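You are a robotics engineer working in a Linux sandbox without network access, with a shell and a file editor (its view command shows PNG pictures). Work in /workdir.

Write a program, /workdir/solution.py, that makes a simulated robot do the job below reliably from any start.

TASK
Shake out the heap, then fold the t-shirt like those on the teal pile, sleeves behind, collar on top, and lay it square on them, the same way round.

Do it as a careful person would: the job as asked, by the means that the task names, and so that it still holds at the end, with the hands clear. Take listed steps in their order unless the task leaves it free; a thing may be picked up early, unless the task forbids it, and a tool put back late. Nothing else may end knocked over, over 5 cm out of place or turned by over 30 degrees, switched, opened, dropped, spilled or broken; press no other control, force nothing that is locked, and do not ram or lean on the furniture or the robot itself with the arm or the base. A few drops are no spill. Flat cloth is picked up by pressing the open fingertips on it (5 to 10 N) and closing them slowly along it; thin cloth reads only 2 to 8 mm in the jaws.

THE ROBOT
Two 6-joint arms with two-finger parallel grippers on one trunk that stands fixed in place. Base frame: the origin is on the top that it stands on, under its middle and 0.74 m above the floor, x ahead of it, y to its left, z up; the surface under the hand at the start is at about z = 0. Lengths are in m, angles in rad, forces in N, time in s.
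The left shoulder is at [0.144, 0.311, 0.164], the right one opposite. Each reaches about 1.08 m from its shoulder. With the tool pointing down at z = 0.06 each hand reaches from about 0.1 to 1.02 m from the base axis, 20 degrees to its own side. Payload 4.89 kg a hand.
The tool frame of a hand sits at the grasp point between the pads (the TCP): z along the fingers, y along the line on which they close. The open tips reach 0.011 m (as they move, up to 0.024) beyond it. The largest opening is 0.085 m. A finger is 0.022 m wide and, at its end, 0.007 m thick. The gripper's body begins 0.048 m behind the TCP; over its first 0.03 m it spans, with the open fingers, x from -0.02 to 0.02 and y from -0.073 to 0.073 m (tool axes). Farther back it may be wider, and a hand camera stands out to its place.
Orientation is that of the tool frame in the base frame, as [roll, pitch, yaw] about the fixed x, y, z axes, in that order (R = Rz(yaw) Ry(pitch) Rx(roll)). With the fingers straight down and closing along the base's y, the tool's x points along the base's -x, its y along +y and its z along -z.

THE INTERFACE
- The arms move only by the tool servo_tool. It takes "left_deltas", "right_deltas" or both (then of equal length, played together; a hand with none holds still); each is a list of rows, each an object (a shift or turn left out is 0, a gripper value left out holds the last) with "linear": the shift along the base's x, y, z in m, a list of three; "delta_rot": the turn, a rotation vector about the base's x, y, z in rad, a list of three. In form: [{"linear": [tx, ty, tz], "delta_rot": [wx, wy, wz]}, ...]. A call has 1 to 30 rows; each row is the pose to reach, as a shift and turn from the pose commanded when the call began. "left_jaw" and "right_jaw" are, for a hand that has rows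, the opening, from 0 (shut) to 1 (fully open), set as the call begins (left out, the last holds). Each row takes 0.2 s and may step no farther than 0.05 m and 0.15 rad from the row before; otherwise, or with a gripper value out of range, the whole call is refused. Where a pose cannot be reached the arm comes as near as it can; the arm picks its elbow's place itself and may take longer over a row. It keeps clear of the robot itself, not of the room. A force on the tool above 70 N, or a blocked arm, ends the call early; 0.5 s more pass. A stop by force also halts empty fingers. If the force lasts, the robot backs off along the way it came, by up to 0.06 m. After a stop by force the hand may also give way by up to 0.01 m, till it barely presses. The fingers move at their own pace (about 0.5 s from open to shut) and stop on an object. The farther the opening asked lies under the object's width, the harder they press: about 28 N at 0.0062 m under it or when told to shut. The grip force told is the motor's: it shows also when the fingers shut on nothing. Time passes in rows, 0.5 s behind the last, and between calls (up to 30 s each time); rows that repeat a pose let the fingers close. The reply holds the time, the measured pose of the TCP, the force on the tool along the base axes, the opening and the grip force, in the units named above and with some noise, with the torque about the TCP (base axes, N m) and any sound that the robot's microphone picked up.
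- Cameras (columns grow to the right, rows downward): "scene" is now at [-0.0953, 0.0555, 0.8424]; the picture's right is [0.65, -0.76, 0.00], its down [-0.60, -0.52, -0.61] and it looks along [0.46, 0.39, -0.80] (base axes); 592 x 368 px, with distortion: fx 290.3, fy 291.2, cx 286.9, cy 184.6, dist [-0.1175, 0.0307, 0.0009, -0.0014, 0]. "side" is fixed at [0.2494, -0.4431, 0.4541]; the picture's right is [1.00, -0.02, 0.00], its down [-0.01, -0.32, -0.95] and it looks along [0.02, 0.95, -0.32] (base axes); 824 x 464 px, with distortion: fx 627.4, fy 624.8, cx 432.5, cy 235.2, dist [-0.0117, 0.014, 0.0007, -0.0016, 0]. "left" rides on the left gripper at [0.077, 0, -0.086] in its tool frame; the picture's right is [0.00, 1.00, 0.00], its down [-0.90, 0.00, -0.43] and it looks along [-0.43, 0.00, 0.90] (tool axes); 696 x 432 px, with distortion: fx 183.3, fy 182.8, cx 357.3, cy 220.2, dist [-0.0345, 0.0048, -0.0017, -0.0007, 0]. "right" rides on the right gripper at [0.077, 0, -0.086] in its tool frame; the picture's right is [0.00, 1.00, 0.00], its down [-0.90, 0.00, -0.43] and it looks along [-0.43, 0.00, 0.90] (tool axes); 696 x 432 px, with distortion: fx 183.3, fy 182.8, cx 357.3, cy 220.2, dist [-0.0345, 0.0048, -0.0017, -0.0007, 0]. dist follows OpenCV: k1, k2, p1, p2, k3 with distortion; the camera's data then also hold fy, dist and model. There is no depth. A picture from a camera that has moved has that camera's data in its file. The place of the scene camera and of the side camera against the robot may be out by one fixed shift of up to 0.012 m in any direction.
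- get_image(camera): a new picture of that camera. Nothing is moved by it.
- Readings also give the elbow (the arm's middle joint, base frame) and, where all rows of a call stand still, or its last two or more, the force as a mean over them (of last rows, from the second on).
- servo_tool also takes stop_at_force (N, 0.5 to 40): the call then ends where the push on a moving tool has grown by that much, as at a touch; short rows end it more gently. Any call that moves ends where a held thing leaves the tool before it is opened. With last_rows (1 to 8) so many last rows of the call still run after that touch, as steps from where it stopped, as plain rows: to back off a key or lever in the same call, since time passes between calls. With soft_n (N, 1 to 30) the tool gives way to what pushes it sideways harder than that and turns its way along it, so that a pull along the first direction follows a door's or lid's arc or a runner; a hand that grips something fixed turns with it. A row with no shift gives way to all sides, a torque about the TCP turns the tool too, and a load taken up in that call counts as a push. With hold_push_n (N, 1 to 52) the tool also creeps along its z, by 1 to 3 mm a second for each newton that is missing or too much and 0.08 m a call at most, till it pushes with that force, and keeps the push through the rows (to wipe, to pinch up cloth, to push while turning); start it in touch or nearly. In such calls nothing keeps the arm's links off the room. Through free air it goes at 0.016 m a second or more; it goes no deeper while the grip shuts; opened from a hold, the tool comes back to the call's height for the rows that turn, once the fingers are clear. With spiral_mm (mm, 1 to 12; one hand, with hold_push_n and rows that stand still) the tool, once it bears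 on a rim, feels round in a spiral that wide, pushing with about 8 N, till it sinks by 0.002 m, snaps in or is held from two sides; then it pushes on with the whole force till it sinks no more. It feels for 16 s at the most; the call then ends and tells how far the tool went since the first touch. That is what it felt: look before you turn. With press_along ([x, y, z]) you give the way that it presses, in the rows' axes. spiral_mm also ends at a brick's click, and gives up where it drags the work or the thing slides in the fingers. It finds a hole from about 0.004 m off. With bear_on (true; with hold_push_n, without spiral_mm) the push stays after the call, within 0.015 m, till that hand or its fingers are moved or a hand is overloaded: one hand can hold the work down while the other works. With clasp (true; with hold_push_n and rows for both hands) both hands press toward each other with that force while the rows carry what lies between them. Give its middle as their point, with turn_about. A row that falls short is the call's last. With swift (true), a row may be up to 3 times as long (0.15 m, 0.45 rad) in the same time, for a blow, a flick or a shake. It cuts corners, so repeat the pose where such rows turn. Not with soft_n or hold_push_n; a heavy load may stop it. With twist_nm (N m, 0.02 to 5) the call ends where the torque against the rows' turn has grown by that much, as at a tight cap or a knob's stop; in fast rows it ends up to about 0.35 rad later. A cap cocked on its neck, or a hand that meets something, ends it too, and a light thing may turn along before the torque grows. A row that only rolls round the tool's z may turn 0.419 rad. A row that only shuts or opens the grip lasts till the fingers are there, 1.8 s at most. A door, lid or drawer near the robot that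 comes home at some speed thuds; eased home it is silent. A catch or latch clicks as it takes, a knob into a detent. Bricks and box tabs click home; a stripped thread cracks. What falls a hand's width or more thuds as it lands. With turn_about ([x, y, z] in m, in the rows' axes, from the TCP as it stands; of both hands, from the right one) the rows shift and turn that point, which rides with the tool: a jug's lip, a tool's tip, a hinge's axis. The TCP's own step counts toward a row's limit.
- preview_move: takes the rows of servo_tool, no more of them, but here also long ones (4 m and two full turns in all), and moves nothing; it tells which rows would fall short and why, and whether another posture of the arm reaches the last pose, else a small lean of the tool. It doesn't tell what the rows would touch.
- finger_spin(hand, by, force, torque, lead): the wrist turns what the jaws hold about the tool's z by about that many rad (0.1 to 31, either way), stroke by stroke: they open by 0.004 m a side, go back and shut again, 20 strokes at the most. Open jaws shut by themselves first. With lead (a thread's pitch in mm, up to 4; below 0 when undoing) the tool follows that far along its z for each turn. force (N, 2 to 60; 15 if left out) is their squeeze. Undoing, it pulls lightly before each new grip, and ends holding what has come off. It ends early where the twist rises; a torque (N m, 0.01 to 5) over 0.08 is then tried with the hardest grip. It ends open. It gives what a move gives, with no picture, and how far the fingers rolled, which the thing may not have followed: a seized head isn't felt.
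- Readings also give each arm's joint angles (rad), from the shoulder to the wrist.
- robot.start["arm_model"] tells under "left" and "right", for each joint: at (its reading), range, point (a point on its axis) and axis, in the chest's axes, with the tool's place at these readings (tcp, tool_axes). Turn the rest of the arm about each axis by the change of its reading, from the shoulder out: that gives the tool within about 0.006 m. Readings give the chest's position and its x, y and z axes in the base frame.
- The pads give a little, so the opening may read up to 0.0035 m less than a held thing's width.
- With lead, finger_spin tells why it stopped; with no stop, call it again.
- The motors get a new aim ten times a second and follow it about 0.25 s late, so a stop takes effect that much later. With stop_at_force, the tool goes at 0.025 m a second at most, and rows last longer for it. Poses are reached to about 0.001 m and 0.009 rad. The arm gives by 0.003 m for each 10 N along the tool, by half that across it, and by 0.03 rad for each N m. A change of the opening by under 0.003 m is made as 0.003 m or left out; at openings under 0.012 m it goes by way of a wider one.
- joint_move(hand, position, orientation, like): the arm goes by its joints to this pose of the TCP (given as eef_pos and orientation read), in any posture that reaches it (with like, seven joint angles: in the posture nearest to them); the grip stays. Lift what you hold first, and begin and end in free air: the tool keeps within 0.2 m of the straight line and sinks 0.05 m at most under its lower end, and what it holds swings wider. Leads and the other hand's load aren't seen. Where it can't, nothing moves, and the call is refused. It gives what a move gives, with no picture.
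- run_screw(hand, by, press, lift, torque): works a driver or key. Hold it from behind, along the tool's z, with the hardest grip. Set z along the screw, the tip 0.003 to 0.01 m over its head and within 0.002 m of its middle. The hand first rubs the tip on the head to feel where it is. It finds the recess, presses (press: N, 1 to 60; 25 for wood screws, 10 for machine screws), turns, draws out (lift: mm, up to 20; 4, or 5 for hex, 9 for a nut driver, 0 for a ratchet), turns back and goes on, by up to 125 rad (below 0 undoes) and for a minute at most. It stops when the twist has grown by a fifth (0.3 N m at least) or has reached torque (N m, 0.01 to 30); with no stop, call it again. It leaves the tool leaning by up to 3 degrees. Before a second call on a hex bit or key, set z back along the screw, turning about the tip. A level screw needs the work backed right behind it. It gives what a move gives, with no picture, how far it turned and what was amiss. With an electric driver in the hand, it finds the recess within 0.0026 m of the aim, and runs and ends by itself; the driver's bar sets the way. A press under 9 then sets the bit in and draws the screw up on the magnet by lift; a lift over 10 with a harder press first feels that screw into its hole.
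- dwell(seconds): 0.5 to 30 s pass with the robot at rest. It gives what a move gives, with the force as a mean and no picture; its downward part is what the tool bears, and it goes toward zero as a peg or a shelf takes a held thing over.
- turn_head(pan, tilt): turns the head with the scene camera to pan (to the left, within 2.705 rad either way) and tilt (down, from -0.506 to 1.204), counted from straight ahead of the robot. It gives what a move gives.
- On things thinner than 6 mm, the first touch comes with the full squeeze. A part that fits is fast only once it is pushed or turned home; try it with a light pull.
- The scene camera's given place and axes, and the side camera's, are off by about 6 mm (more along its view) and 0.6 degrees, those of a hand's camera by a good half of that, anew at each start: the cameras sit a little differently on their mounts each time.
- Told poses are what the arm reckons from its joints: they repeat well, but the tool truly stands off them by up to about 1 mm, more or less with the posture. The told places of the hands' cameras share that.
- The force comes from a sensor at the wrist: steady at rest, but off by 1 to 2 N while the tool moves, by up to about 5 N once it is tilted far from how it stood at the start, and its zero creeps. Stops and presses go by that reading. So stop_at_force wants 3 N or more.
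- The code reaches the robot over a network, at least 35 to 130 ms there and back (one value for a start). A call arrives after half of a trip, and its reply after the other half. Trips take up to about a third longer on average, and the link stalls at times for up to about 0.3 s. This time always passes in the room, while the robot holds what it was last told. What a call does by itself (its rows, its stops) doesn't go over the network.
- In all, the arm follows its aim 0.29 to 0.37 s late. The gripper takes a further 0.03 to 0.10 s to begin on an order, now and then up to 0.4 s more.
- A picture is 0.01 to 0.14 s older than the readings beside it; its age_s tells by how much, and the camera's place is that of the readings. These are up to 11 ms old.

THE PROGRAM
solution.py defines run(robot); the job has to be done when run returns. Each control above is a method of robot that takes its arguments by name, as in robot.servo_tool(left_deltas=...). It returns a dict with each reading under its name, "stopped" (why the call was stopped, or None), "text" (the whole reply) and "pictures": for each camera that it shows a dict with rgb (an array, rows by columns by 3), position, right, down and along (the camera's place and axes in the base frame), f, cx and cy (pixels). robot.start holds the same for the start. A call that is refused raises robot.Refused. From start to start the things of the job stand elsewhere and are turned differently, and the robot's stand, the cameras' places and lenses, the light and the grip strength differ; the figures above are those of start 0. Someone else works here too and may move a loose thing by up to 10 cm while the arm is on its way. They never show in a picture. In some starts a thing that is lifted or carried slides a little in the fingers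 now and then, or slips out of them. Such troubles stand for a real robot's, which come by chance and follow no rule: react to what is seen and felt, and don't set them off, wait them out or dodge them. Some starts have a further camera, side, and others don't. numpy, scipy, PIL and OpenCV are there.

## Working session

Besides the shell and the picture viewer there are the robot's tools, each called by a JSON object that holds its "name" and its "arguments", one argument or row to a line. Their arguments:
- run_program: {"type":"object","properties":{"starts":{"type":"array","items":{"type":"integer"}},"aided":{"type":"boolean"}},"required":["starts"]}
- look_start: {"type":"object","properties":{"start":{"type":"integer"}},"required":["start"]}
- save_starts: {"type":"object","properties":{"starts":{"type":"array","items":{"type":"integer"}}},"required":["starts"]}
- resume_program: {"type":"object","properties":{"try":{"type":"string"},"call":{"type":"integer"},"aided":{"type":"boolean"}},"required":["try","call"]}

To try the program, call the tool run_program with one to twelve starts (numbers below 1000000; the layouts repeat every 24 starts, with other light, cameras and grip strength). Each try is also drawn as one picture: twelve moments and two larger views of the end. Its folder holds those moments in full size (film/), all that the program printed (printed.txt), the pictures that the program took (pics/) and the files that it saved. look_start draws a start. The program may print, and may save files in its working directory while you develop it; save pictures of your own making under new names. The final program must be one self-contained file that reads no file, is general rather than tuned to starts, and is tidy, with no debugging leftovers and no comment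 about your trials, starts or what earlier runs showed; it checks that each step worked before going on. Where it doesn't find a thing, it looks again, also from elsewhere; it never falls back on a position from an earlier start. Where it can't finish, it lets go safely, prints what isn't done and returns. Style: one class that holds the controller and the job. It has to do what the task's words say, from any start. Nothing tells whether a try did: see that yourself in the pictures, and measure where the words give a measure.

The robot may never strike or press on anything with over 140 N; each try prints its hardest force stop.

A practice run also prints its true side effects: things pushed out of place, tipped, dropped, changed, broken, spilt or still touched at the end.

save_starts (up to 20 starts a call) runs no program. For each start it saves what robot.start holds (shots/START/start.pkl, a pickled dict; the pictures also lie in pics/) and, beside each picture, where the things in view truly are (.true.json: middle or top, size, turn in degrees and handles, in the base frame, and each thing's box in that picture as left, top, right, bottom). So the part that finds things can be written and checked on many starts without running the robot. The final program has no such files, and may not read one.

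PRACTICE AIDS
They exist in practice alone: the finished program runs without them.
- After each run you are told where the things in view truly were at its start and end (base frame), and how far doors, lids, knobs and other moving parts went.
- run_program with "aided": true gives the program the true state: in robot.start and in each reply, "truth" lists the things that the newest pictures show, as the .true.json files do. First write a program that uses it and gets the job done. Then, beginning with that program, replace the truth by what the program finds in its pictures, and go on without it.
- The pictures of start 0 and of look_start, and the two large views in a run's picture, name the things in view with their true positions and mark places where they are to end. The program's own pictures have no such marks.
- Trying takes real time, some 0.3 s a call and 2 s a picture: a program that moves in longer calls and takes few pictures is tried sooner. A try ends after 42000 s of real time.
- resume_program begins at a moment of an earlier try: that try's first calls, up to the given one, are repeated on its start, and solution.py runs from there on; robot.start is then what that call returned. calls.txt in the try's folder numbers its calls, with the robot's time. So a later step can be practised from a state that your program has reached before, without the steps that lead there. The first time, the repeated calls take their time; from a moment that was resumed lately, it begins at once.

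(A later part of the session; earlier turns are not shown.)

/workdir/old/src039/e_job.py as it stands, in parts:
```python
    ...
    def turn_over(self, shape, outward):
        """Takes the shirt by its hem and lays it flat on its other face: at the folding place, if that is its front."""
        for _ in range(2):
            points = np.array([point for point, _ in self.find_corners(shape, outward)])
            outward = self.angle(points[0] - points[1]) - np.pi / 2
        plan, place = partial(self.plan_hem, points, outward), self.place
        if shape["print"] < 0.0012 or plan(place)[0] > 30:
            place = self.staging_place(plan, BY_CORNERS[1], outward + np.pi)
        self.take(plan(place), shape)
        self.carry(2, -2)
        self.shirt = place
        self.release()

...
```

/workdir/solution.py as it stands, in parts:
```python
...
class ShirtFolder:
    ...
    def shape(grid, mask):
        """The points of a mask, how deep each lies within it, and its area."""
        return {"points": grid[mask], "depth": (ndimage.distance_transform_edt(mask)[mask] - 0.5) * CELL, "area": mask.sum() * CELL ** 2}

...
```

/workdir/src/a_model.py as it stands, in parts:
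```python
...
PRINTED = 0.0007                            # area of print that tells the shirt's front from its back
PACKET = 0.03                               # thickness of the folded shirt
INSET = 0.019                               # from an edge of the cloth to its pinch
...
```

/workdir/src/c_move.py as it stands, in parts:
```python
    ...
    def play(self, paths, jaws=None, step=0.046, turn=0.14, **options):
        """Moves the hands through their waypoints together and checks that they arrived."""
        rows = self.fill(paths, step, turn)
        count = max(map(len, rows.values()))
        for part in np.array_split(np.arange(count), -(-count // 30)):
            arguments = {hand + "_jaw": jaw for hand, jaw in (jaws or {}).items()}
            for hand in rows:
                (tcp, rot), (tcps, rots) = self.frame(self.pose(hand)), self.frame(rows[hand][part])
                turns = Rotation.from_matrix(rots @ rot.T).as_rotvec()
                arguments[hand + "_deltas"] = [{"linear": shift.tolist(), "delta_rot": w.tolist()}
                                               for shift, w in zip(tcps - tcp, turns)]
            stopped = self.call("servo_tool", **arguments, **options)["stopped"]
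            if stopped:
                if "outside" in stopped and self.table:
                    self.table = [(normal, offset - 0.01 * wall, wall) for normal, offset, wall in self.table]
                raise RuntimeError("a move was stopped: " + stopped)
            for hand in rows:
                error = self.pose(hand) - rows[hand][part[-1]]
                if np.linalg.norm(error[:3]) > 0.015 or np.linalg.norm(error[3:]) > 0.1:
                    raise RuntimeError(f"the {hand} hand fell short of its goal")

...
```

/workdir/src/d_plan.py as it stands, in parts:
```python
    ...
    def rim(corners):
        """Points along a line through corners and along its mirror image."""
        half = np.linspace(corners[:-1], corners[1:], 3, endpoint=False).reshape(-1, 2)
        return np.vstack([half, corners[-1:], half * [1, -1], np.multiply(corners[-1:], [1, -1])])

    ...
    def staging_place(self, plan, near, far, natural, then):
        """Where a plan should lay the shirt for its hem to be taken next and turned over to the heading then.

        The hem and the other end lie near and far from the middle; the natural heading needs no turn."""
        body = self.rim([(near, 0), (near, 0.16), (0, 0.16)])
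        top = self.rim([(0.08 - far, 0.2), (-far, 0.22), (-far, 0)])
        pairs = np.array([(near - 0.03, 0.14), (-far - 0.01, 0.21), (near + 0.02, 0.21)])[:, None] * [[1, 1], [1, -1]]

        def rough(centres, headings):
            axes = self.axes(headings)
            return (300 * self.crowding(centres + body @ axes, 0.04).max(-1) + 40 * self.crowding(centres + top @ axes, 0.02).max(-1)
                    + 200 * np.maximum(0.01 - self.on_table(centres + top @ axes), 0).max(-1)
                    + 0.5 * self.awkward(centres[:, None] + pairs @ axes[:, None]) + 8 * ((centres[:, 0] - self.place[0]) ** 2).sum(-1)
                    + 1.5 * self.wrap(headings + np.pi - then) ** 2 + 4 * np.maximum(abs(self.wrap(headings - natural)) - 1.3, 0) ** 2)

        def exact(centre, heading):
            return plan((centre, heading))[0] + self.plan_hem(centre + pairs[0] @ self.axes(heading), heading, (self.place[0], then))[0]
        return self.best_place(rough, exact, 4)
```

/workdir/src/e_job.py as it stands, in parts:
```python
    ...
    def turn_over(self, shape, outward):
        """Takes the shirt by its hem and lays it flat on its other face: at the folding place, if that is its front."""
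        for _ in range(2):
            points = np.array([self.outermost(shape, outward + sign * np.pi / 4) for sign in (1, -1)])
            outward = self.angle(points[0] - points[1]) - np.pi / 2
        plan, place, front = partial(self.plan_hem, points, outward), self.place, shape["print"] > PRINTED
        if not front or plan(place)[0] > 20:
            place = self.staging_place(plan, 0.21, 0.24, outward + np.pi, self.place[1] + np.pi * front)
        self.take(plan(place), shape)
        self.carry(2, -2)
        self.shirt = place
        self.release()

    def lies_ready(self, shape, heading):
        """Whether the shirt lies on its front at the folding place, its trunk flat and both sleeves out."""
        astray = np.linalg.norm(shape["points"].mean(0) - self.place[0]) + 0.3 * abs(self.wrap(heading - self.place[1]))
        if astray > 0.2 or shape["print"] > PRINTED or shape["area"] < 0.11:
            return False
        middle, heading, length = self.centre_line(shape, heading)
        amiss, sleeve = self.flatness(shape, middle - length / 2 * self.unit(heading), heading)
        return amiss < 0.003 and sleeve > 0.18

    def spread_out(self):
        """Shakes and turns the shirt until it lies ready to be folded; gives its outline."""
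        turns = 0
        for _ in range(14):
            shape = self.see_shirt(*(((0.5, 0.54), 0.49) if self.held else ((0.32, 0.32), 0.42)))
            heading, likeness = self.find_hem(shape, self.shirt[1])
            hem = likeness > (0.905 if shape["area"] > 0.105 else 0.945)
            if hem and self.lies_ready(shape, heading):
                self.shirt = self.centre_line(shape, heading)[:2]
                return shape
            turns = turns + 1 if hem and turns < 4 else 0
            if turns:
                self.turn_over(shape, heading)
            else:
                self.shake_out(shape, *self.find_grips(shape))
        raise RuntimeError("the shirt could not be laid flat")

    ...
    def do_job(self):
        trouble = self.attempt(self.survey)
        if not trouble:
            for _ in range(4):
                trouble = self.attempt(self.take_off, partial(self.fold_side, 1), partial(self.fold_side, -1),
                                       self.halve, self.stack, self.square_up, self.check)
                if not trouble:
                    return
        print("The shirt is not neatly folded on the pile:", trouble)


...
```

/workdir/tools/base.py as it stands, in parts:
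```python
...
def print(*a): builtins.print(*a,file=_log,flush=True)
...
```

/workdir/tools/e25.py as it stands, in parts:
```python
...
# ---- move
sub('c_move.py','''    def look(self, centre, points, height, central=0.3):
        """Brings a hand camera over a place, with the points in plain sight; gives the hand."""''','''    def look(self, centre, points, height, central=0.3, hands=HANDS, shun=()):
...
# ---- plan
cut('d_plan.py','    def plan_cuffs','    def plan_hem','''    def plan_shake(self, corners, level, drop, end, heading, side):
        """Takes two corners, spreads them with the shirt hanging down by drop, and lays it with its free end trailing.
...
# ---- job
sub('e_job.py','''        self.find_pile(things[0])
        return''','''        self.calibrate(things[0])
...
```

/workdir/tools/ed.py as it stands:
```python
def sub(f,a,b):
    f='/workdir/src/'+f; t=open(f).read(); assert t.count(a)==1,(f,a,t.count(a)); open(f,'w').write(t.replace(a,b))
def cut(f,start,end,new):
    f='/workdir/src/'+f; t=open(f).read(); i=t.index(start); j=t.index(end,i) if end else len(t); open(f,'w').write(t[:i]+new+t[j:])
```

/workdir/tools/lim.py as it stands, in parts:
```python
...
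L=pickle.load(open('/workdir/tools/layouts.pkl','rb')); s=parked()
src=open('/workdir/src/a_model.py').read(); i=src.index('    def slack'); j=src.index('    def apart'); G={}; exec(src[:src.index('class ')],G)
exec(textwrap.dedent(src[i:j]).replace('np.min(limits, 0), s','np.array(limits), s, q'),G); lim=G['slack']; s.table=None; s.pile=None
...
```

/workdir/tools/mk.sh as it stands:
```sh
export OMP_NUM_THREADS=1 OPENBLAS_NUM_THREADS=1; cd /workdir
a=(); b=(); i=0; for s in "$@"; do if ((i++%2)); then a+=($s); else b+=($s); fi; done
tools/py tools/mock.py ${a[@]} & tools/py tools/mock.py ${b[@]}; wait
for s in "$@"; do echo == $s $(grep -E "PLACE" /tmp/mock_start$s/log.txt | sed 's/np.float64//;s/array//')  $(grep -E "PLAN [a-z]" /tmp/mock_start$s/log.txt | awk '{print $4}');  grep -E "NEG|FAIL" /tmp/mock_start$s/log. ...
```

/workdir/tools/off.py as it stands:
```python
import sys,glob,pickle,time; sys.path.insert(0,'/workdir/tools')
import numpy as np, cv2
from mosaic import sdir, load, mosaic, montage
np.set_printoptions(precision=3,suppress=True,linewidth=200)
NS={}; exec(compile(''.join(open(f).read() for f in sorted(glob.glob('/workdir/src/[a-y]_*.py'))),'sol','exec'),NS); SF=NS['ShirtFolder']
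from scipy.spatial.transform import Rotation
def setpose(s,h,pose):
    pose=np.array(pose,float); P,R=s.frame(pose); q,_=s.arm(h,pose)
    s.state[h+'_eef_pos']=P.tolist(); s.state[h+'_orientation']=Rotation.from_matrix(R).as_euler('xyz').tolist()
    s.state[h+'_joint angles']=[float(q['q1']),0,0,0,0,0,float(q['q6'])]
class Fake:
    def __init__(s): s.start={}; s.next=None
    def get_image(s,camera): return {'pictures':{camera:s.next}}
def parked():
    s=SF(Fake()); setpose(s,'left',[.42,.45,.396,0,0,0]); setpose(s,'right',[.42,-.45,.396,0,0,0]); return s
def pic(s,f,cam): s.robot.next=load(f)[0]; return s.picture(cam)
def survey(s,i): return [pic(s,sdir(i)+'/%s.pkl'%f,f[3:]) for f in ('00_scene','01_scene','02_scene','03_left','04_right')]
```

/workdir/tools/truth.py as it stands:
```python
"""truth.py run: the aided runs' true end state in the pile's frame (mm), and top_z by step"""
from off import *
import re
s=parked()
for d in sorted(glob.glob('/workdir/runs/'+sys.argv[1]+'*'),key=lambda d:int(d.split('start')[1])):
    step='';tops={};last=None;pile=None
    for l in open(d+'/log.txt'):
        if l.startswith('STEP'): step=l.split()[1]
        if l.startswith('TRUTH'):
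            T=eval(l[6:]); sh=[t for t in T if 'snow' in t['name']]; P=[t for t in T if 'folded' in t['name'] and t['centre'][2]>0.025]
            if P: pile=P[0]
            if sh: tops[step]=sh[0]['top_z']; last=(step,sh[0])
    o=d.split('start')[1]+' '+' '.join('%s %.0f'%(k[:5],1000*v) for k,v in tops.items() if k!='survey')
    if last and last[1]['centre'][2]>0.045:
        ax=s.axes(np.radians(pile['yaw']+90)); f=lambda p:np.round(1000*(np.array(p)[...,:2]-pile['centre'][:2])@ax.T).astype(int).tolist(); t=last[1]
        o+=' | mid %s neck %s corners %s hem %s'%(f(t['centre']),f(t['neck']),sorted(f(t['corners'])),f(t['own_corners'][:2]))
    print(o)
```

```bash
cd /workdir && cat > tools/e1.py <<'E'
from ed import *
sub('d_plan.py',"body = self.rim([(near, 0), (near, 0.16), (0, 0.16)])","body = self.rim([(near, 0), (near, 0.16), (0, 0.16), (-0.06, 0)])")
sub('c_move.py',"np.linalg.norm(error[:3]) > 0.015","np.linalg.norm(error[:3]) > 0.02")
sub('a_model.py',"PACKET = 0.03 ","PATIENCE = 1500                             # time after which the shirt is not spread out anew\nPACKET = 0.03 ")
sub('e_job.py','''at the folding place, if that is its front."""''','''at the folding place, if that is its front.

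        While the shoulders are doubled over they may hide the print."""''')
sub('e_job.py','''        plan, place, front = partial(self.plan_hem, points, outward), self.place, shape["print"] > PRINTED
''','''        plan, place = partial(self.plan_hem, points, outward), self.place
        front = shape["print"] > PRINTED or shape["area"] < 0.11
''')
sub('e_job.py',"return amiss < 0.003 and sleeve > 0.18","return length > 0.412 and amiss < 0.003 and sleeve > 0.18")
sub('e_job.py',"        for _ in range(14):\n","        while self.state[\"t\"] < PATIENCE:\n")
sub('e_job.py',"turns < 4","turns < 6")
sub('e_job.py','''                if not trouble:
                    return
        print(''','''                if not trouble or self.state["t"] > 0.7 * PATIENCE:
                    break
        if trouble:
            print(''')
E
tools/py tools/e1.py; cat > src/zz_var.py <<'E'
LIMIT = {'shake_out': 330, 'turn_over': 360, 'take_off': 100}
FAULT = {}
def variant(n):
    pass
E
cat src/*.py > solution.py; tail -22 src/e_job.py; time bash tools/mk.sh 4 6 8 9 14 19 23 5 2>&1 | tail -30
```

```text
                    step()
                    break
                except (RuntimeError, ValueError, IndexError, self.robot.Refused) as trouble:
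                    self.let_go()
                    if last:
                        return trouble
        return None

    def do_job(self):
        trouble = self.attempt(self.survey)
        if not trouble:
            for _ in range(4):
                trouble = self.attempt(self.take_off, partial(self.fold_side, 1), partial(self.fold_side, -1),
                                       self.halve, self.stack, self.square_up, self.check)
                if not trouble or self.state["t"] > 0.7 * PATIENCE:
                    break
        if trouble:
            print("The shirt is not neatly folded on the pile:", trouble)


def run(robot):
    ShirtFolder(robot).do_job()
4 t 160.9 cpu 58 released 6 {('brush', 'work'): -0.022}
8 t 154.3 cpu 46 released 6 {('brush', 'work'): -0.022}
9 t 162.3 cpu 93 released 6 {('spread_out', 'free'): -0.003, ('brush', 'work'): -0.02}
14 t 157.1 cpu 46 released 6 {('brush', 'work'): -0.022}
19 t 159.5 cpu 60 released 6 {('brush', 'work'): -0.022}
23 t 164.3 cpu 95 released 6 {('brush', 'work'): -0.019}
5 t 153.7 cpu 87 released 6 {('brush', 'work'): -0.016}
== 4 PLACE [0.4 0.02] 1.18 cpu 44 2.9 0.4 0.1 0.1 1.4 8.3
NEG left [ 0.009  0.007  0.006  0.004  0.003 -0.002 -0.022] [-0.003  0.22   0.03  -0.151 -0.445  0.068]
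NEG left [-0.012 -0.012 -0.012] [-0.003  0.22   0.032 -0.151 -0.445  0.068]
== 6 PLACE [0.34 0.08] -1.31 cpu 31 3.0 1.5 0.2 0.0 3.1 4.8
NEG right [ 0.024  0.023  0.021  0.02   0.019  0.    -0.02 ] [-0.01  -0.204  0.03   0.01  -0.45  -0.004]
NEG right [-0.01 -0.01 -0.01] [-0.01  -0.204  0.032  0.01  -0.45  -0.004]
== 8 PLACE [0.34 0.12] 1.18 cpu 32 2.7 0.6 1.7 0.2 1.9 4.0
NEG right [ 0.029  0.027  0.026  0.025  0.018 -0.002 -0.022] [ 0.006 -0.185  0.03   3.08  -0.449  0.028]
NEG right [-0.012 -0.012 -0.012] [ 0.006 -0.185  0.032  3.08  -0.449  0.028]
== 9 PLACE [ 0.34 -0.22] -1.32 cpu 75 3.0 1.8 0.5 2.7 5.9 6.2
NEG right [ 0.069  0.065  0.06   0.04   0.02   0.    -0.02 ] [ 0.442  0.131  0.03   0.    -0.     0.   ]
NEG right [-0.01 -0.01 -0.01] [ 0.442  0.131  0.032  0.    -0.     0.   ]
== 14 PLACE [0.34 0.08] 1.05 cpu 32 2.3 0.4 1.0 0.1 1.5 5.4
NEG right [ 0.025  0.023  0.022  0.02   0.018 -0.002 -0.022] [-0.047 -0.195  0.03   3.035 -0.149  0.016]
NEG right [-0.012 -0.012 -0.012] [-0.047 -0.195  0.032  3.035 -0.149  0.016]
== 19 PLACE [0.34 0.02] -1.48 cpu 43 2.4 0.9 0.6 0.2 2.1 5.2
NEG right [ 0.032  0.03   0.029  0.027  0.018 -0.002 -0.022] [-0.061 -0.179  0.03   0.    -0.15  -0.   ]
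NEG right [-0.012 -0.012 -0.012] [-0.061 -0.179  0.032  0.    -0.15  -0.   ]
== 23 PLACE [ 0.35 -0.25] -1.26 cpu 78 2.0 2.2 0.4 2.3 6.1 4.9
NEG left [ 0.069  0.065  0.061  0.041  0.021  0.001 -0.019] [ 0.423  0.123  0.03   0.23  -0.     0.   ]
NEG left [-0.009 -0.009 -0.009] [ 0.423  0.123  0.032  0.23  -0.     0.   ]
== 5 PLACE [ 0.5 -0.28] -1.57 cpu 72 0.8 1.2 0.5 0.3 5.7 4.3
NEG left [ 0.07   0.066  0.062  0.044  0.024  0.004 -0.016] [ 0.374  0.053  0.031 -2.567 -0.     0.   ]
real	4m49.358s
user	7m40.597s
sys	1m1.395s
```

```bash
cd /workdir && cat > src/zz_var.py <<'E'
LIMIT = {'shake_out': 620, 'turn_over': 660}
FAULT = {}
def variant(n):
    pass
E
cat src/*.py > solution.py; cp -r src old/src041
```

```text
(no output)
```

{"name": "run_program", "arguments": {
  "starts": [1152,1153,1155,1156,1158,1160,1161,1162,1166,1169,1171,1172]
}}

```text
start 1152: the program ran to its end; ended at 235 s after 133 calls; force stops 0; side effects: none; picture: runs/041_start1152/film.png
truly, at the start (base frame, m): snowflake t-shirt middle [0.263, 0.258, 0.032], its own corners (two of the hem, then the upper outer ends) [[0.184, 0.251, 0.001], [0.256, 0.262, 0.001], [0.316, 0.162, 0.001], [0.205, 0.333, 0.001]], the middle of its top edge [0.347, 0.239, 0.005], 21% lying open; mailer leaflet middle [0.569, 0.83, 0.113], turned -90.0 degrees
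truly, at the end (base frame, m): snowflake t-shirt middle [0.023, -0.208, 0.057], its own corners (two of the hem, then the upper outer ends) [[0.093, -0.201, 0.05], [0.095, -0.274, 0.044], [0.076, -0.187, 0.059], [0.036, -0.244, 0.067]], the middle of its top edge [0.149, -0.218, 0.043], 27% lying open; folded teal t-shirt middle [0.036, -0.206, 0.031], turned -94.0 degrees; folded teal t-shirt middle [0.043, -0.209, 0.01], turned -95.0 degrees

start 1153: the program ran to its end; ended at 254 s after 134 calls; force stops 0; side effects: none; picture: runs/041_start1153/film.png
truly, at the start (base frame, m): snowflake t-shirt middle [0.269, 0.269, 0.032], its own corners (two of the hem, then the upper outer ends) [[0.191, 0.254, 0.001], [0.262, 0.271, 0.001], [0.33, 0.177, 0.001], [0.205, 0.338, 0.001]], the middle of its top edge [0.355, 0.256, 0.005], 21% lying open; mailer leaflet middle [0.569, 0.83, 0.113], turned -90.0 degrees
truly, at the end (base frame, m): snowflake t-shirt middle [0.064, -0.185, 0.058], its own corners (two of the hem, then the upper outer ends) [[0.126, -0.154, 0.048], [0.153, -0.203, 0.049], [0.064, -0.184, 0.055], [0.097, -0.216, 0.073]], the middle of its top edge [0.188, -0.178, 0.043], 26% lying open; folded teal t-shirt middle [0.083, -0.181, 0.031], turned -83.0 degrees; folded teal t-shirt middle [0.092, -0.175, 0.01], turned -84.0 degrees

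start 1155: the program ran to its end; ended at 249 s after 140 calls; force stops 0; side effects: none; picture: runs/041_start1155/film.png
truly, at the start (base frame, m): snowflake t-shirt middle [0.278, -0.302, 0.032], its own corners (two of the hem, then the upper outer ends) [[0.353, -0.33, 0.001], [0.283, -0.308, 0.001], [0.273, -0.192, 0.001], [0.297, -0.395, 0.001]], the middle of its top edge [0.211, -0.247, 0.005], 20% lying open; folded teal t-shirt middle [0.386, 0.198, 0.031], turned 81.0 degrees; folded teal t-shirt middle [0.379, 0.205, 0.01], turned 80.0 degrees
truly, at the end (base frame, m): snowflake t-shirt middle [0.397, 0.197, 0.056], its own corners (two of the hem, then the upper outer ends) [[0.318, 0.181, 0.046], [0.319, 0.262, 0.046], [0.362, 0.199, 0.053], [0.359, 0.213, 0.058]], the middle of its top edge [0.271, 0.215, 0.043], 29% lying open; folded teal t-shirt middle [0.386, 0.198, 0.031], turned 81.0 degrees; folded teal t-shirt middle [0.379, 0.205, 0.01], turned 80.0 degrees

start 1156: the program ran to its end; ended at 646 s after 306 calls; force stops 0; side effects: none; picture: runs/041_start1156/film.png
truly, at the start (base frame, m): snowflake t-shirt middle [0.305, 0.615, 0.032], its own corners (two of the hem, then the upper outer ends) [[0.234, 0.579, 0.001], [0.297, 0.615, 0.001], [0.39, 0.545, 0.001], [0.223, 0.663, 0.001]], the middle of its top edge [0.391, 0.628, 0.005], 21% lying open
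truly, at the end (base frame, m): snowflake t-shirt middle [0.061, 0.208, 0.058], its own corners (two of the hem, then the upper outer ends) [[0.165, 0.226, 0.046], [0.104, 0.157, 0.043], [0.117, 0.157, 0.054], [0.086, 0.241, 0.069]], the middle of its top edge [0.186, 0.193, 0.043], 28% lying open; folded teal t-shirt middle [0.077, 0.202, 0.031], turned -96.0 degrees; folded teal t-shirt middle [0.084, 0.198, 0.01], turned -98.0 degrees

start 1158: the program ran to its end; ended at 286 s after 156 calls; force stops 0; side effects: none; picture: runs/041_start1158/film.png
truly, at the start (base frame, m): snowflake t-shirt middle [0.256, 0.256, 0.032], its own corners (two of the hem, then the upper outer ends) [[0.184, 0.222, 0.001], [0.249, 0.256, 0.001], [0.339, 0.182, 0.001], [0.177, 0.307, 0.001]], the middle of its top edge [0.343, 0.266, 0.005], 20% lying open; mailer leaflet middle [0.569, 0.83, 0.113], turned -90.0 degrees
truly, at the end (base frame, m): snowflake t-shirt middle [0.049, -0.216, 0.055], its own corners (two of the hem, then the upper outer ends) [[0.148, -0.2, 0.047], [0.133, -0.26, 0.049], [0.031, -0.273, 0.065], [0.072, -0.224, 0.052]], the middle of its top edge [0.173, -0.201, 0.043], 28% lying open; folded teal t-shirt middle [0.064, -0.206, 0.031], turned -90.0 degrees; folded teal t-shirt middle [0.071, -0.206, 0.01], turned -92.0 degrees

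start 1160: the program ran to its end; ended at 255 s after 142 calls; force stops 0; side effects: none; picture: runs/041_start1160/film.png
truly, at the start (base frame, m): snowflake t-shirt middle [0.211, 0.247, 0.032], its own corners (two of the hem, then the upper outer ends) [[0.139, 0.214, 0.001], [0.204, 0.248, 0.001], [0.293, 0.173, 0.001], [0.132, 0.298, 0.001]], the middle of its top edge [0.298, 0.256, 0.005], 21% lying open
truly, at the end (base frame, m): snowflake t-shirt middle [0.067, -0.198, 0.056], its own corners (two of the hem, then the upper outer ends) [[0.14, -0.168, 0.045], [0.131, -0.27, 0.046], [0.102, -0.188, 0.059], [0.103, -0.211, 0.067]], the middle of its top edge [0.187, -0.205, 0.043], 29% lying open; folded teal t-shirt middle [0.077, -0.198, 0.031], turned -94.0 degrees; folded teal t-shirt middle [0.084, -0.2, 0.01], turned -95.0 degrees

start 1161: the program ran to its end; ended at 348 s after 157 calls; force stops 0; side effects: none; picture: runs/041_start1161/film.png
truly, at the start (base frame, m): snowflake t-shirt middle [0.183, -0.235, 0.031], its own corners (two of the hem, then the upper outer ends) [[0.261, -0.229, 0.001], [0.189, -0.238, 0.001], [0.132, -0.136, 0.001], [0.238, -0.311, 0.001]], the middle of its top edge [0.098, -0.212, 0.005], 20% lying open; folded teal t-shirt middle [0.38, 0.118, 0.031], turned 91.0 degrees; folded teal t-shirt middle [0.372, 0.116, 0.01], turned 90.0 degrees
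truly, at the end (base frame, m): snowflake t-shirt middle [0.395, 0.115, 0.058], its own corners (two of the hem, then the upper outer ends) [[0.293, 0.037, 0.044], [0.333, 0.177, 0.053], [0.36, 0.11, 0.054], [0.37, 0.041, 0.051]], the middle of its top edge [0.279, 0.119, 0.043], 27% lying open; folded teal t-shirt middle [0.38, 0.118, 0.031], turned 91.0 degrees; folded teal t-shirt middle [0.372, 0.116, 0.01], turned 90.0 degrees

start 1162: the program ran to its end; ended at 243 s after 133 calls; force stops 0; side effects: none; picture: runs/041_start1162/film.png
truly, at the start (base frame, m): snowflake t-shirt middle [0.307, 0.222, 0.032], its own corners (two of the hem, then the upper outer ends) [[0.229, 0.207, 0.001], [0.3, 0.224, 0.001], [0.369, 0.13, 0.001], [0.242, 0.291, 0.001]], the middle of its top edge [0.393, 0.21, 0.005], 21% lying open; mailer leaflet middle [0.619, 0.88, 0.113], turned -90.0 degrees
truly, at the end (base frame, m): snowflake t-shirt middle [0.066, -0.196, 0.056], its own corners (two of the hem, then the upper outer ends) [[0.15, -0.183, 0.055], [0.153, -0.259, 0.05], [0.096, -0.182, 0.057], [0.075, -0.237, 0.063]], the middle of its top edge [0.182, -0.19, 0.043], 27% lying open; folded teal t-shirt middle [0.09, -0.197, 0.031], turned -98.0 degrees; folded teal t-shirt middle [0.096, -0.203, 0.01], turned -99.0 degrees

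start 1166: the program ran to its end; ended at 259 s after 133 calls; force stops 0; side effects: none; picture: runs/041_start1166/film.png
truly, at the start (base frame, m): snowflake t-shirt middle [0.285, 0.287, 0.032], its own corners (two of the hem, then the upper outer ends) [[0.206, 0.28, 0.001], [0.278, 0.291, 0.001], [0.337, 0.191, 0.001], [0.227, 0.362, 0.001]], the middle of its top edge [0.369, 0.267, 0.005], 20% lying open; mailer leaflet middle [0.569, 0.83, 0.113], turned -90.0 degrees
truly, at the end (base frame, m): snowflake t-shirt middle [0.01, -0.198, 0.056], its own corners (two of the hem, then the upper outer ends) [[0.104, -0.151, 0.045], [0.086, -0.244, 0.056], [0.064, -0.207, 0.069], [0.02, -0.223, 0.069]], the middle of its top edge [0.125, -0.207, 0.043], 28% lying open; folded teal t-shirt middle [0.031, -0.196, 0.031], turned -96.0 degrees; folded teal t-shirt middle [0.038, -0.2, 0.01], turned -97.0 degrees

start 1169: the program ran to its end; ended at 251 s after 142 calls; force stops 0; side effects: none; picture: runs/041_start1169/film.png
truly, at the start (base frame, m): snowflake t-shirt middle [0.28, 0.212, 0.032], its own corners (two of the hem, then the upper outer ends) [[0.203, 0.23, 0.001], [0.275, 0.217, 0.001], [0.3, 0.104, 0.001], [0.249, 0.301, 0.001]], the middle of its top edge [0.355, 0.166, 0.005], 21% lying open; mailer leaflet middle [0.619, 0.88, 0.113], turned -90.0 degrees
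truly, at the end (base frame, m): snowflake t-shirt middle [0.095, -0.205, 0.055], its own corners (two of the hem, then the upper outer ends) [[0.179, -0.176, 0.046], [0.174, -0.251, 0.044], [0.119, -0.182, 0.066], [0.13, -0.242, 0.064]], the middle of its top edge [0.219, -0.208, 0.043], 29% lying open; folded teal t-shirt middle [0.104, -0.204, 0.031], turned -93.0 degrees; folded teal t-shirt middle [0.112, -0.206, 0.01], turned -94.0 degrees

start 1171: the program ran to its end; ended at 333 s after 169 calls; force stops 0; side effects: none; picture: runs/041_start1171/film.png
truly, at the start (base frame, m): snowflake t-shirt middle [0.285, 0.266, 0.032], its own corners (two of the hem, then the upper outer ends) [[0.205, 0.267, 0.001], [0.278, 0.27, 0.001], [0.327, 0.164, 0.001], [0.235, 0.347, 0.001]], the middle of its top edge [0.367, 0.237, 0.005], 21% lying open; mailer leaflet middle [0.569, 0.83, 0.113], turned -90.0 degrees
truly, at the end (base frame, m): snowflake t-shirt middle [0.0, -0.185, 0.056], its own corners (two of the hem, then the upper outer ends) [[0.085, -0.154, 0.043], [0.091, -0.273, 0.043], [0.057, -0.177, 0.048], [-0.055, -0.141, 0.051]], the middle of its top edge [0.121, -0.187, 0.043], 26% lying open; folded teal t-shirt middle [0.015, -0.191, 0.031], turned -92.0 degrees; folded teal t-shirt middle [0.022, -0.192, 0.01], turned -94.0 degrees

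start 1172: the program ran to its end; ended at 231 s after 141 calls; force stops 0; side effects: none; picture: runs/041_start1172/film.png
truly, at the start (base frame, m): snowflake t-shirt middle [0.34, 0.297, 0.032], its own corners (two of the hem, then the upper outer ends) [[0.261, 0.289, 0.001], [0.333, 0.301, 0.001], [0.393, 0.201, 0.001], [0.281, 0.372, 0.001]], the middle of its top edge [0.424, 0.278, 0.005], 21% lying open
truly, at the end (base frame, m): snowflake t-shirt middle [0.109, -0.192, 0.056], its own corners (two of the hem, then the upper outer ends) [[0.184, -0.204, 0.052], [0.15, -0.269, 0.046], [0.135, -0.186, 0.06], [0.124, -0.216, 0.065]], the middle of its top edge [0.22, -0.245, 0.043], 27% lying open; folded teal t-shirt middle [0.125, -0.197, 0.031], turned -115.0 degrees; folded teal t-shirt middle [0.13, -0.194, 0.01], turned -116.0 degrees
```

```bash
cd /workdir; tools/py tools/fin.py 041; tools/py tools/truth.py 041; for d in runs/041_*; do echo == $d; grep -E "FAIL|CHECK|BRUSH|ENOUGH" $d/log.txt | cut -c1-210; cat $d/printed.txt; done
```

```text
1152 top 8 bot -1 L -1 R 9 cam h 0.38 off 0.01
1153 top 2 bot 7 L -3 R -4 cam h 0.38 off 0.00
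1155 top 9 bot 2 L 7 R 16 cam h 0.39 off 0.00
1156 top 6 bot 4 L 7 R -8 cam h 0.38 off 0.00
1158 top 7 bot 4 L -3 R 22 cam h 0.38 off 0.00
1160 top 6 bot -3 L 6 R 5 cam h 0.38 off 0.00
1161 top -2 bot 8 L 6 R 5 cam h 0.38 off 0.00
1162 top -6 bot 6 L 2 R 6 cam h 0.38 off 0.00
1166 top -9 bot 8 L 2 R 7 cam h 0.38 off 0.00
1169 top 9 bot -1 L 2 R 6 cam h 0.38 off 0.00
1171 top 2 bot -0 L 4 R 10 cam h 0.37 off 0.00
1172 top 6 bot 2 L -2 R 5 cam h 0.38 off 0.01
1152 
1153 
1155 
1156 
1158 
1160 
1161 
1162 
1166 
1169 
1171 
1172 
== runs/041_start1152
CHECK 221.8 over 0.014 along [0.018 0.024 0.018 0.017 0.017] left [0.004 0.004 0.005 0.003 0.002] scores [0.803 0.91  0.962 0.964 0.925] aside -0.006
BRUSH (-0.07, 0) (-0.008, 0)
CHECK 232.7 over 0.014 along [0.017 0.02  0.017 0.016 0.016] left [0.004 0.003 0.006 0.003 0.002] scores [0.796 0.961 0.951 0.978 0.936] aside -0.005
CHECK 234.3 over 0.013 along [0.017 0.02  0.017 0.016 0.016] left [0.004 0.003 0.006 0.003 0.002] scores [0.798 0.961 0.951 0.979 0.939] aside -0.005
== runs/041_start1153
CHECK 241.2 over 0.010 along [0.015 0.018 0.013 0.015 0.011] left [-0.002 -0.004 -0.    -0.002 -0.003] scores [0.858 0.949 0.934 0.982 0.966] aside -0.004
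BRUSH (-0.07, 0) (-0.008, 0)
CHECK 251.5 over 0.011 along [0.012 0.016 0.011 0.013 0.009] left [-0.003 -0.004 -0.    -0.003 -0.004] scores [0.906 0.933 0.897 0.981 0.967] aside -0.004
CHECK 253.4 over 0.011 along [0.011 0.016 0.011 0.013 0.009] left [-0.003 -0.004 -0.    -0.002 -0.003] scores [0.905 0.933 0.894 0.981 0.966] aside -0.004
== runs/041_start1155
CHECK 228.0 over 0.023 along [0.017 0.019 0.019 0.018 0.013] left [-0.006 -0.008 -0.002 -0.006 -0.006] scores [0.889 0.968 0.945 0.985 0.954] aside -0.016
BRUSH (-0.07, 0) (-0.008, 0)
CHECK 238.0 over 0.023 along [0.015 0.015 0.016 0.015 0.012] left [-0.007 -0.01  -0.003 -0.008 -0.006] scores [0.909 0.954 0.931 0.983 0.956] aside -0.016
BRUSH (0.055, np.float64(-0.00787864573349335)) (0, np.float64(0.0207572914669867))
CHECK 246.7 over 0.019 along [0.018 0.017 0.02  0.017 0.016] left [ 0.003 -0.005  0.003  0.003  0.006] scores [0.855 0.934 0.951 0.967 0.946] aside -0.001
CHECK 248.4 over 0.019 along [0.019 0.017 0.02  0.017 0.016] left [ 0.003 -0.006  0.003  0.003  0.006] scores [0.853 0.931 0.947 0.966 0.946] aside -0.001
== runs/041_start1156
FAIL fold_side 170.7 the first side is not folded in
FAIL fold_side 174.2 the first side is not folded in
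FAIL fold_side 547.4 the first side is not folded in
CHECK 623.8 over 0.015 along [0.01  0.012 0.016 0.008 0.01 ] left [0.005 0.001 0.004 0.007 0.005] scores [0.815 0.899 0.878 0.965 0.964] aside 0.014
BRUSH (-0.07, 0) (-0.008, 0)
CHECK 634.6 over 0.015 along [0.009 0.008 0.012 0.007 0.009] left [ 0.005 -0.001  0.005  0.007  0.005] scores [0.86  0.923 0.943 0.958 0.975] aside 0.014
BRUSH (0.055, np.float64(0.007063341102097373)) (0, np.float64(-0.019126682204194747))
CHECK 643.8 over 0.011 along [0.013 0.013 0.014 0.013 0.011] left [-0.    -0.003  0.004 -0.001  0.001] scores [0.863 0.943 0.943 0.976 0.967] aside 0.007
CHECK 645.4 over 0.011 along [0.013 0.013 0.014 0.013 0.011] left [-0.    -0.003  0.004 -0.001  0.001] scores [0.863 0.943 0.942 0.976 0.968] aside 0.007
== runs/041_start1158
CHECK 245.6 over 0.026 along [0.011 0.018 0.011 0.012 0.009] left [-0.007 -0.01  -0.006 -0.008 -0.006] scores [0.874 0.955 0.919 0.935 0.965] aside -0.021
BRUSH (-0.07, 0) (-0.008, 0)
CHECK 255.8 over 0.026 along [0.008 0.014 0.009 0.008 0.007] left [-0.006 -0.009 -0.005 -0.008 -0.005] scores [0.928 0.948 0.918 0.962 0.982] aside -0.019
BRUSH (0.055, np.float64(-0.009683131898959463)) (0, np.float64(0.024))
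CHECK 266.8 over 0.025 along [0.01  0.013 0.012 0.009 0.009] left [ 0.001 -0.005 -0.001 -0.001  0.004] scores [0.902 0.944 0.909 0.979 0.979] aside -0.014
BRUSH (0.055, np.float64(-0.006834906348727188)) (0, np.float64(0.018669812697454376))
CHECK 276.1 over 0.025 along [0.011 0.012 0.012 0.009 0.01 ] left [ 0.002 -0.005  0.     0.     0.007] scores [0.85  0.938 0.873 0.972 0.971] aside -0.010
BRUSH (0.055, np.float64(-0.005011500529025645)) (0, np.float64(0.01502300105805129))
CHECK 285.2 over 0.025 along [0.011 0.012 0.013 0.009 0.01 ] left [ 0.003 -0.005  0.001  0.     0.008] scores [0.819 0.939 0.873 0.971 0.97 ] aside -0.010
== runs/041_start1160
CHECK 233.5 over 0.018 along [0.018 0.023 0.018 0.019 0.015] left [-0.003 -0.002  0.002 -0.004 -0.003] scores [0.853 0.953 0.919 0.953 0.931] aside -0.010
BRUSH (-0.07, 0) (-0.008, 0)
CHECK 243.9 over 0.017 along [0.016 0.021 0.015 0.017 0.013] left [-0.002 -0.002  0.003 -0.003 -0.002] scores [0.888 0.966 0.93  0.971 0.954] aside -0.010
BRUSH (0.055, np.float64(-0.005064821261019918)) (0, np.float64(0.015129642522039837))
CHECK 252.7 over 0.010 along [0.019 0.022 0.02  0.018 0.017] left [0.004 0.002 0.007 0.003 0.006] scores [0.898 0.973 0.96  0.968 0.966] aside 0.002
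CHECK 254.3 over 0.010 along [0.02  0.022 0.021 0.019 0.018] left [0.004 0.002 0.007 0.003 0.006] scores [0.894 0.972 0.96  0.968 0.965] aside 0.002
== runs/041_start1161
CHECK 335.7 over 0.010 along [0.013 0.016 0.013 0.014 0.009] left [0.002 0.005 0.005 0.002 0.001] scores [0.878 0.971 0.951 0.982 0.959] aside -0.000
BRUSH (-0.07, 0) (-0.008, 0)
CHECK 345.5 over 0.013 along [0.008 0.012 0.009 0.01  0.005] left [0.003 0.004 0.006 0.002 0.002] scores [0.903 0.96  0.948 0.979 0.97 ] aside 0.000
CHECK 347.5 over 0.013 along [0.008 0.012 0.009 0.01  0.005] left [0.003 0.004 0.005 0.002 0.002] scores [0.9   0.96  0.95  0.979 0.969] aside 0.000
== runs/041_start1162
CHECK 231.6 over 0.009 along [-0.002  0.001  0.005 -0.008  0.   ] left [0.011 0.003 0.006 0.011 0.013] scores [0.778 0.914 0.955 0.851 0.965] aside 0.007
BRUSH (-0.07, 0) (-0.008, 0)
CHECK 241.2 over 0.009 along [-0.006 -0.006 -0.    -0.011 -0.003] left [0.01  0.003 0.006 0.009 0.012] scores [0.821 0.942 0.932 0.904 0.959] aside 0.007
CHECK 242.8 over 0.009 along [-0.006 -0.006 -0.    -0.011 -0.003] left [0.01  0.003 0.006 0.01  0.013] scores [0.819 0.941 0.93  0.904 0.957] aside 0.008
== runs/041_start1166
CHECK 244.8 over 0.011 along [0.004 0.007 0.005 0.003 0.003] left [-0.001 -0.006 -0.002 -0.002 -0.001] scores [0.896 0.932 0.966 0.963 0.961] aside -0.004
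BRUSH (-0.07, 0) (-0.008, 0)
CHECK 256.4 over 0.012 along [ 0.     0.004  0.002 -0.    -0.001] left [-0.003 -0.007 -0.002 -0.003 -0.002] scores [0.916 0.875 0.94  0.98  0.967] aside -0.004
CHECK 258.3 over 0.012 along [ 0.001  0.004  0.002  0.    -0.   ] left [-0.002 -0.006 -0.002 -0.003 -0.002] scores [0.915 0.876 0.939 0.98  0.968] aside -0.004
== runs/041_start1169
CHECK 229.5 over 0.016 along [0.016 0.019 0.015 0.017 0.014] left [-0.003 -0.003 -0.002 -0.004 -0.003] scores [0.897 0.975 0.947 0.983 0.973] aside -0.012
BRUSH (-0.07, 0) (-0.008, 0)
CHECK 240.0 over 0.016 along [0.013 0.016 0.012 0.014 0.011] left [-0.004 -0.005 -0.002 -0.005 -0.004] scores [0.925 0.962 0.936 0.982 0.975] aside -0.012
BRUSH (0.055, np.float64(-0.00586366714394513)) (0, np.float64(0.01672733428789026))
CHECK 248.8 over 0.013 along [0.016 0.017 0.016 0.016 0.015] left [ 0.003 -0.001  0.002  0.003  0.004] scores [0.936 0.947 0.956 0.983 0.967] aside 0.000
CHECK 250.6 over 0.014 along [0.016 0.017 0.017 0.016 0.016] left [ 0.002 -0.001  0.002  0.002  0.003] scores [0.933 0.95  0.956 0.983 0.965] aside -0.001
== runs/041_start1171
CHECK 307.9 over 0.026 along [0.005 0.009 0.01  0.005 0.004] left [0.005 0.006 0.007 0.004 0.006] scores [0.856 0.973 0.943 0.981 0.964] aside -0.010
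BRUSH (-0.07, 0) (-0.008, 0)
CHECK 319.6 over 0.026 along [0.004 0.007 0.008 0.004 0.003] left [0.005 0.005 0.007 0.003 0.006] scores [0.892 0.949 0.96  0.981 0.981] aside -0.010
BRUSH (0.055, np.float64(-0.005158228427255211)) (0, np.float64(0.015316456854510423))
CHECK 330.9 over 0.014 along [0.007 0.006 0.011 0.005 0.007] left [0.009 0.007 0.011 0.007 0.014] scores [0.802 0.95  0.949 0.979 0.977] aside 0.003
CHECK 332.9 over 0.014 along [0.007 0.007 0.011 0.005 0.007] left [0.01  0.007 0.011 0.008 0.014] scores [0.802 0.95  0.948 0.98  0.977] aside 0.004
== runs/041_start1172
CHECK 208.9 over 0.015 along [0.012 0.017 0.013 0.013 0.009] left [-0.001 -0.002  0.001 -0.002 -0.003] scores [0.808 0.947 0.919 0.974 0.911] aside -0.012
BRUSH (-0.07, 0) (-0.008, 0)
CHECK 219.7 over 0.015 along [0.01  0.014 0.01  0.011 0.006] left [-0.002 -0.002  0.001 -0.002 -0.002] scores [0.887 0.898 0.85  0.976 0.939] aside -0.012
BRUSH (0.055, np.float64(-0.005818513344741323)) (0, np.float64(0.016637026689482647))
CHECK 228.7 over 0.009 along [0.015 0.017 0.017 0.014 0.013] left [0.004 0.    0.004 0.005 0.005] scores [0.898 0.901 0.871 0.977 0.959] aside -0.002
CHECK 230.5 over 0.009 along [0.015 0.016 0.016 0.014 0.012] left [0.004 0.    0.004 0.004 0.005] scores [0.895 0.9   0.871 0.978 0.96 ] aside -0.002
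```

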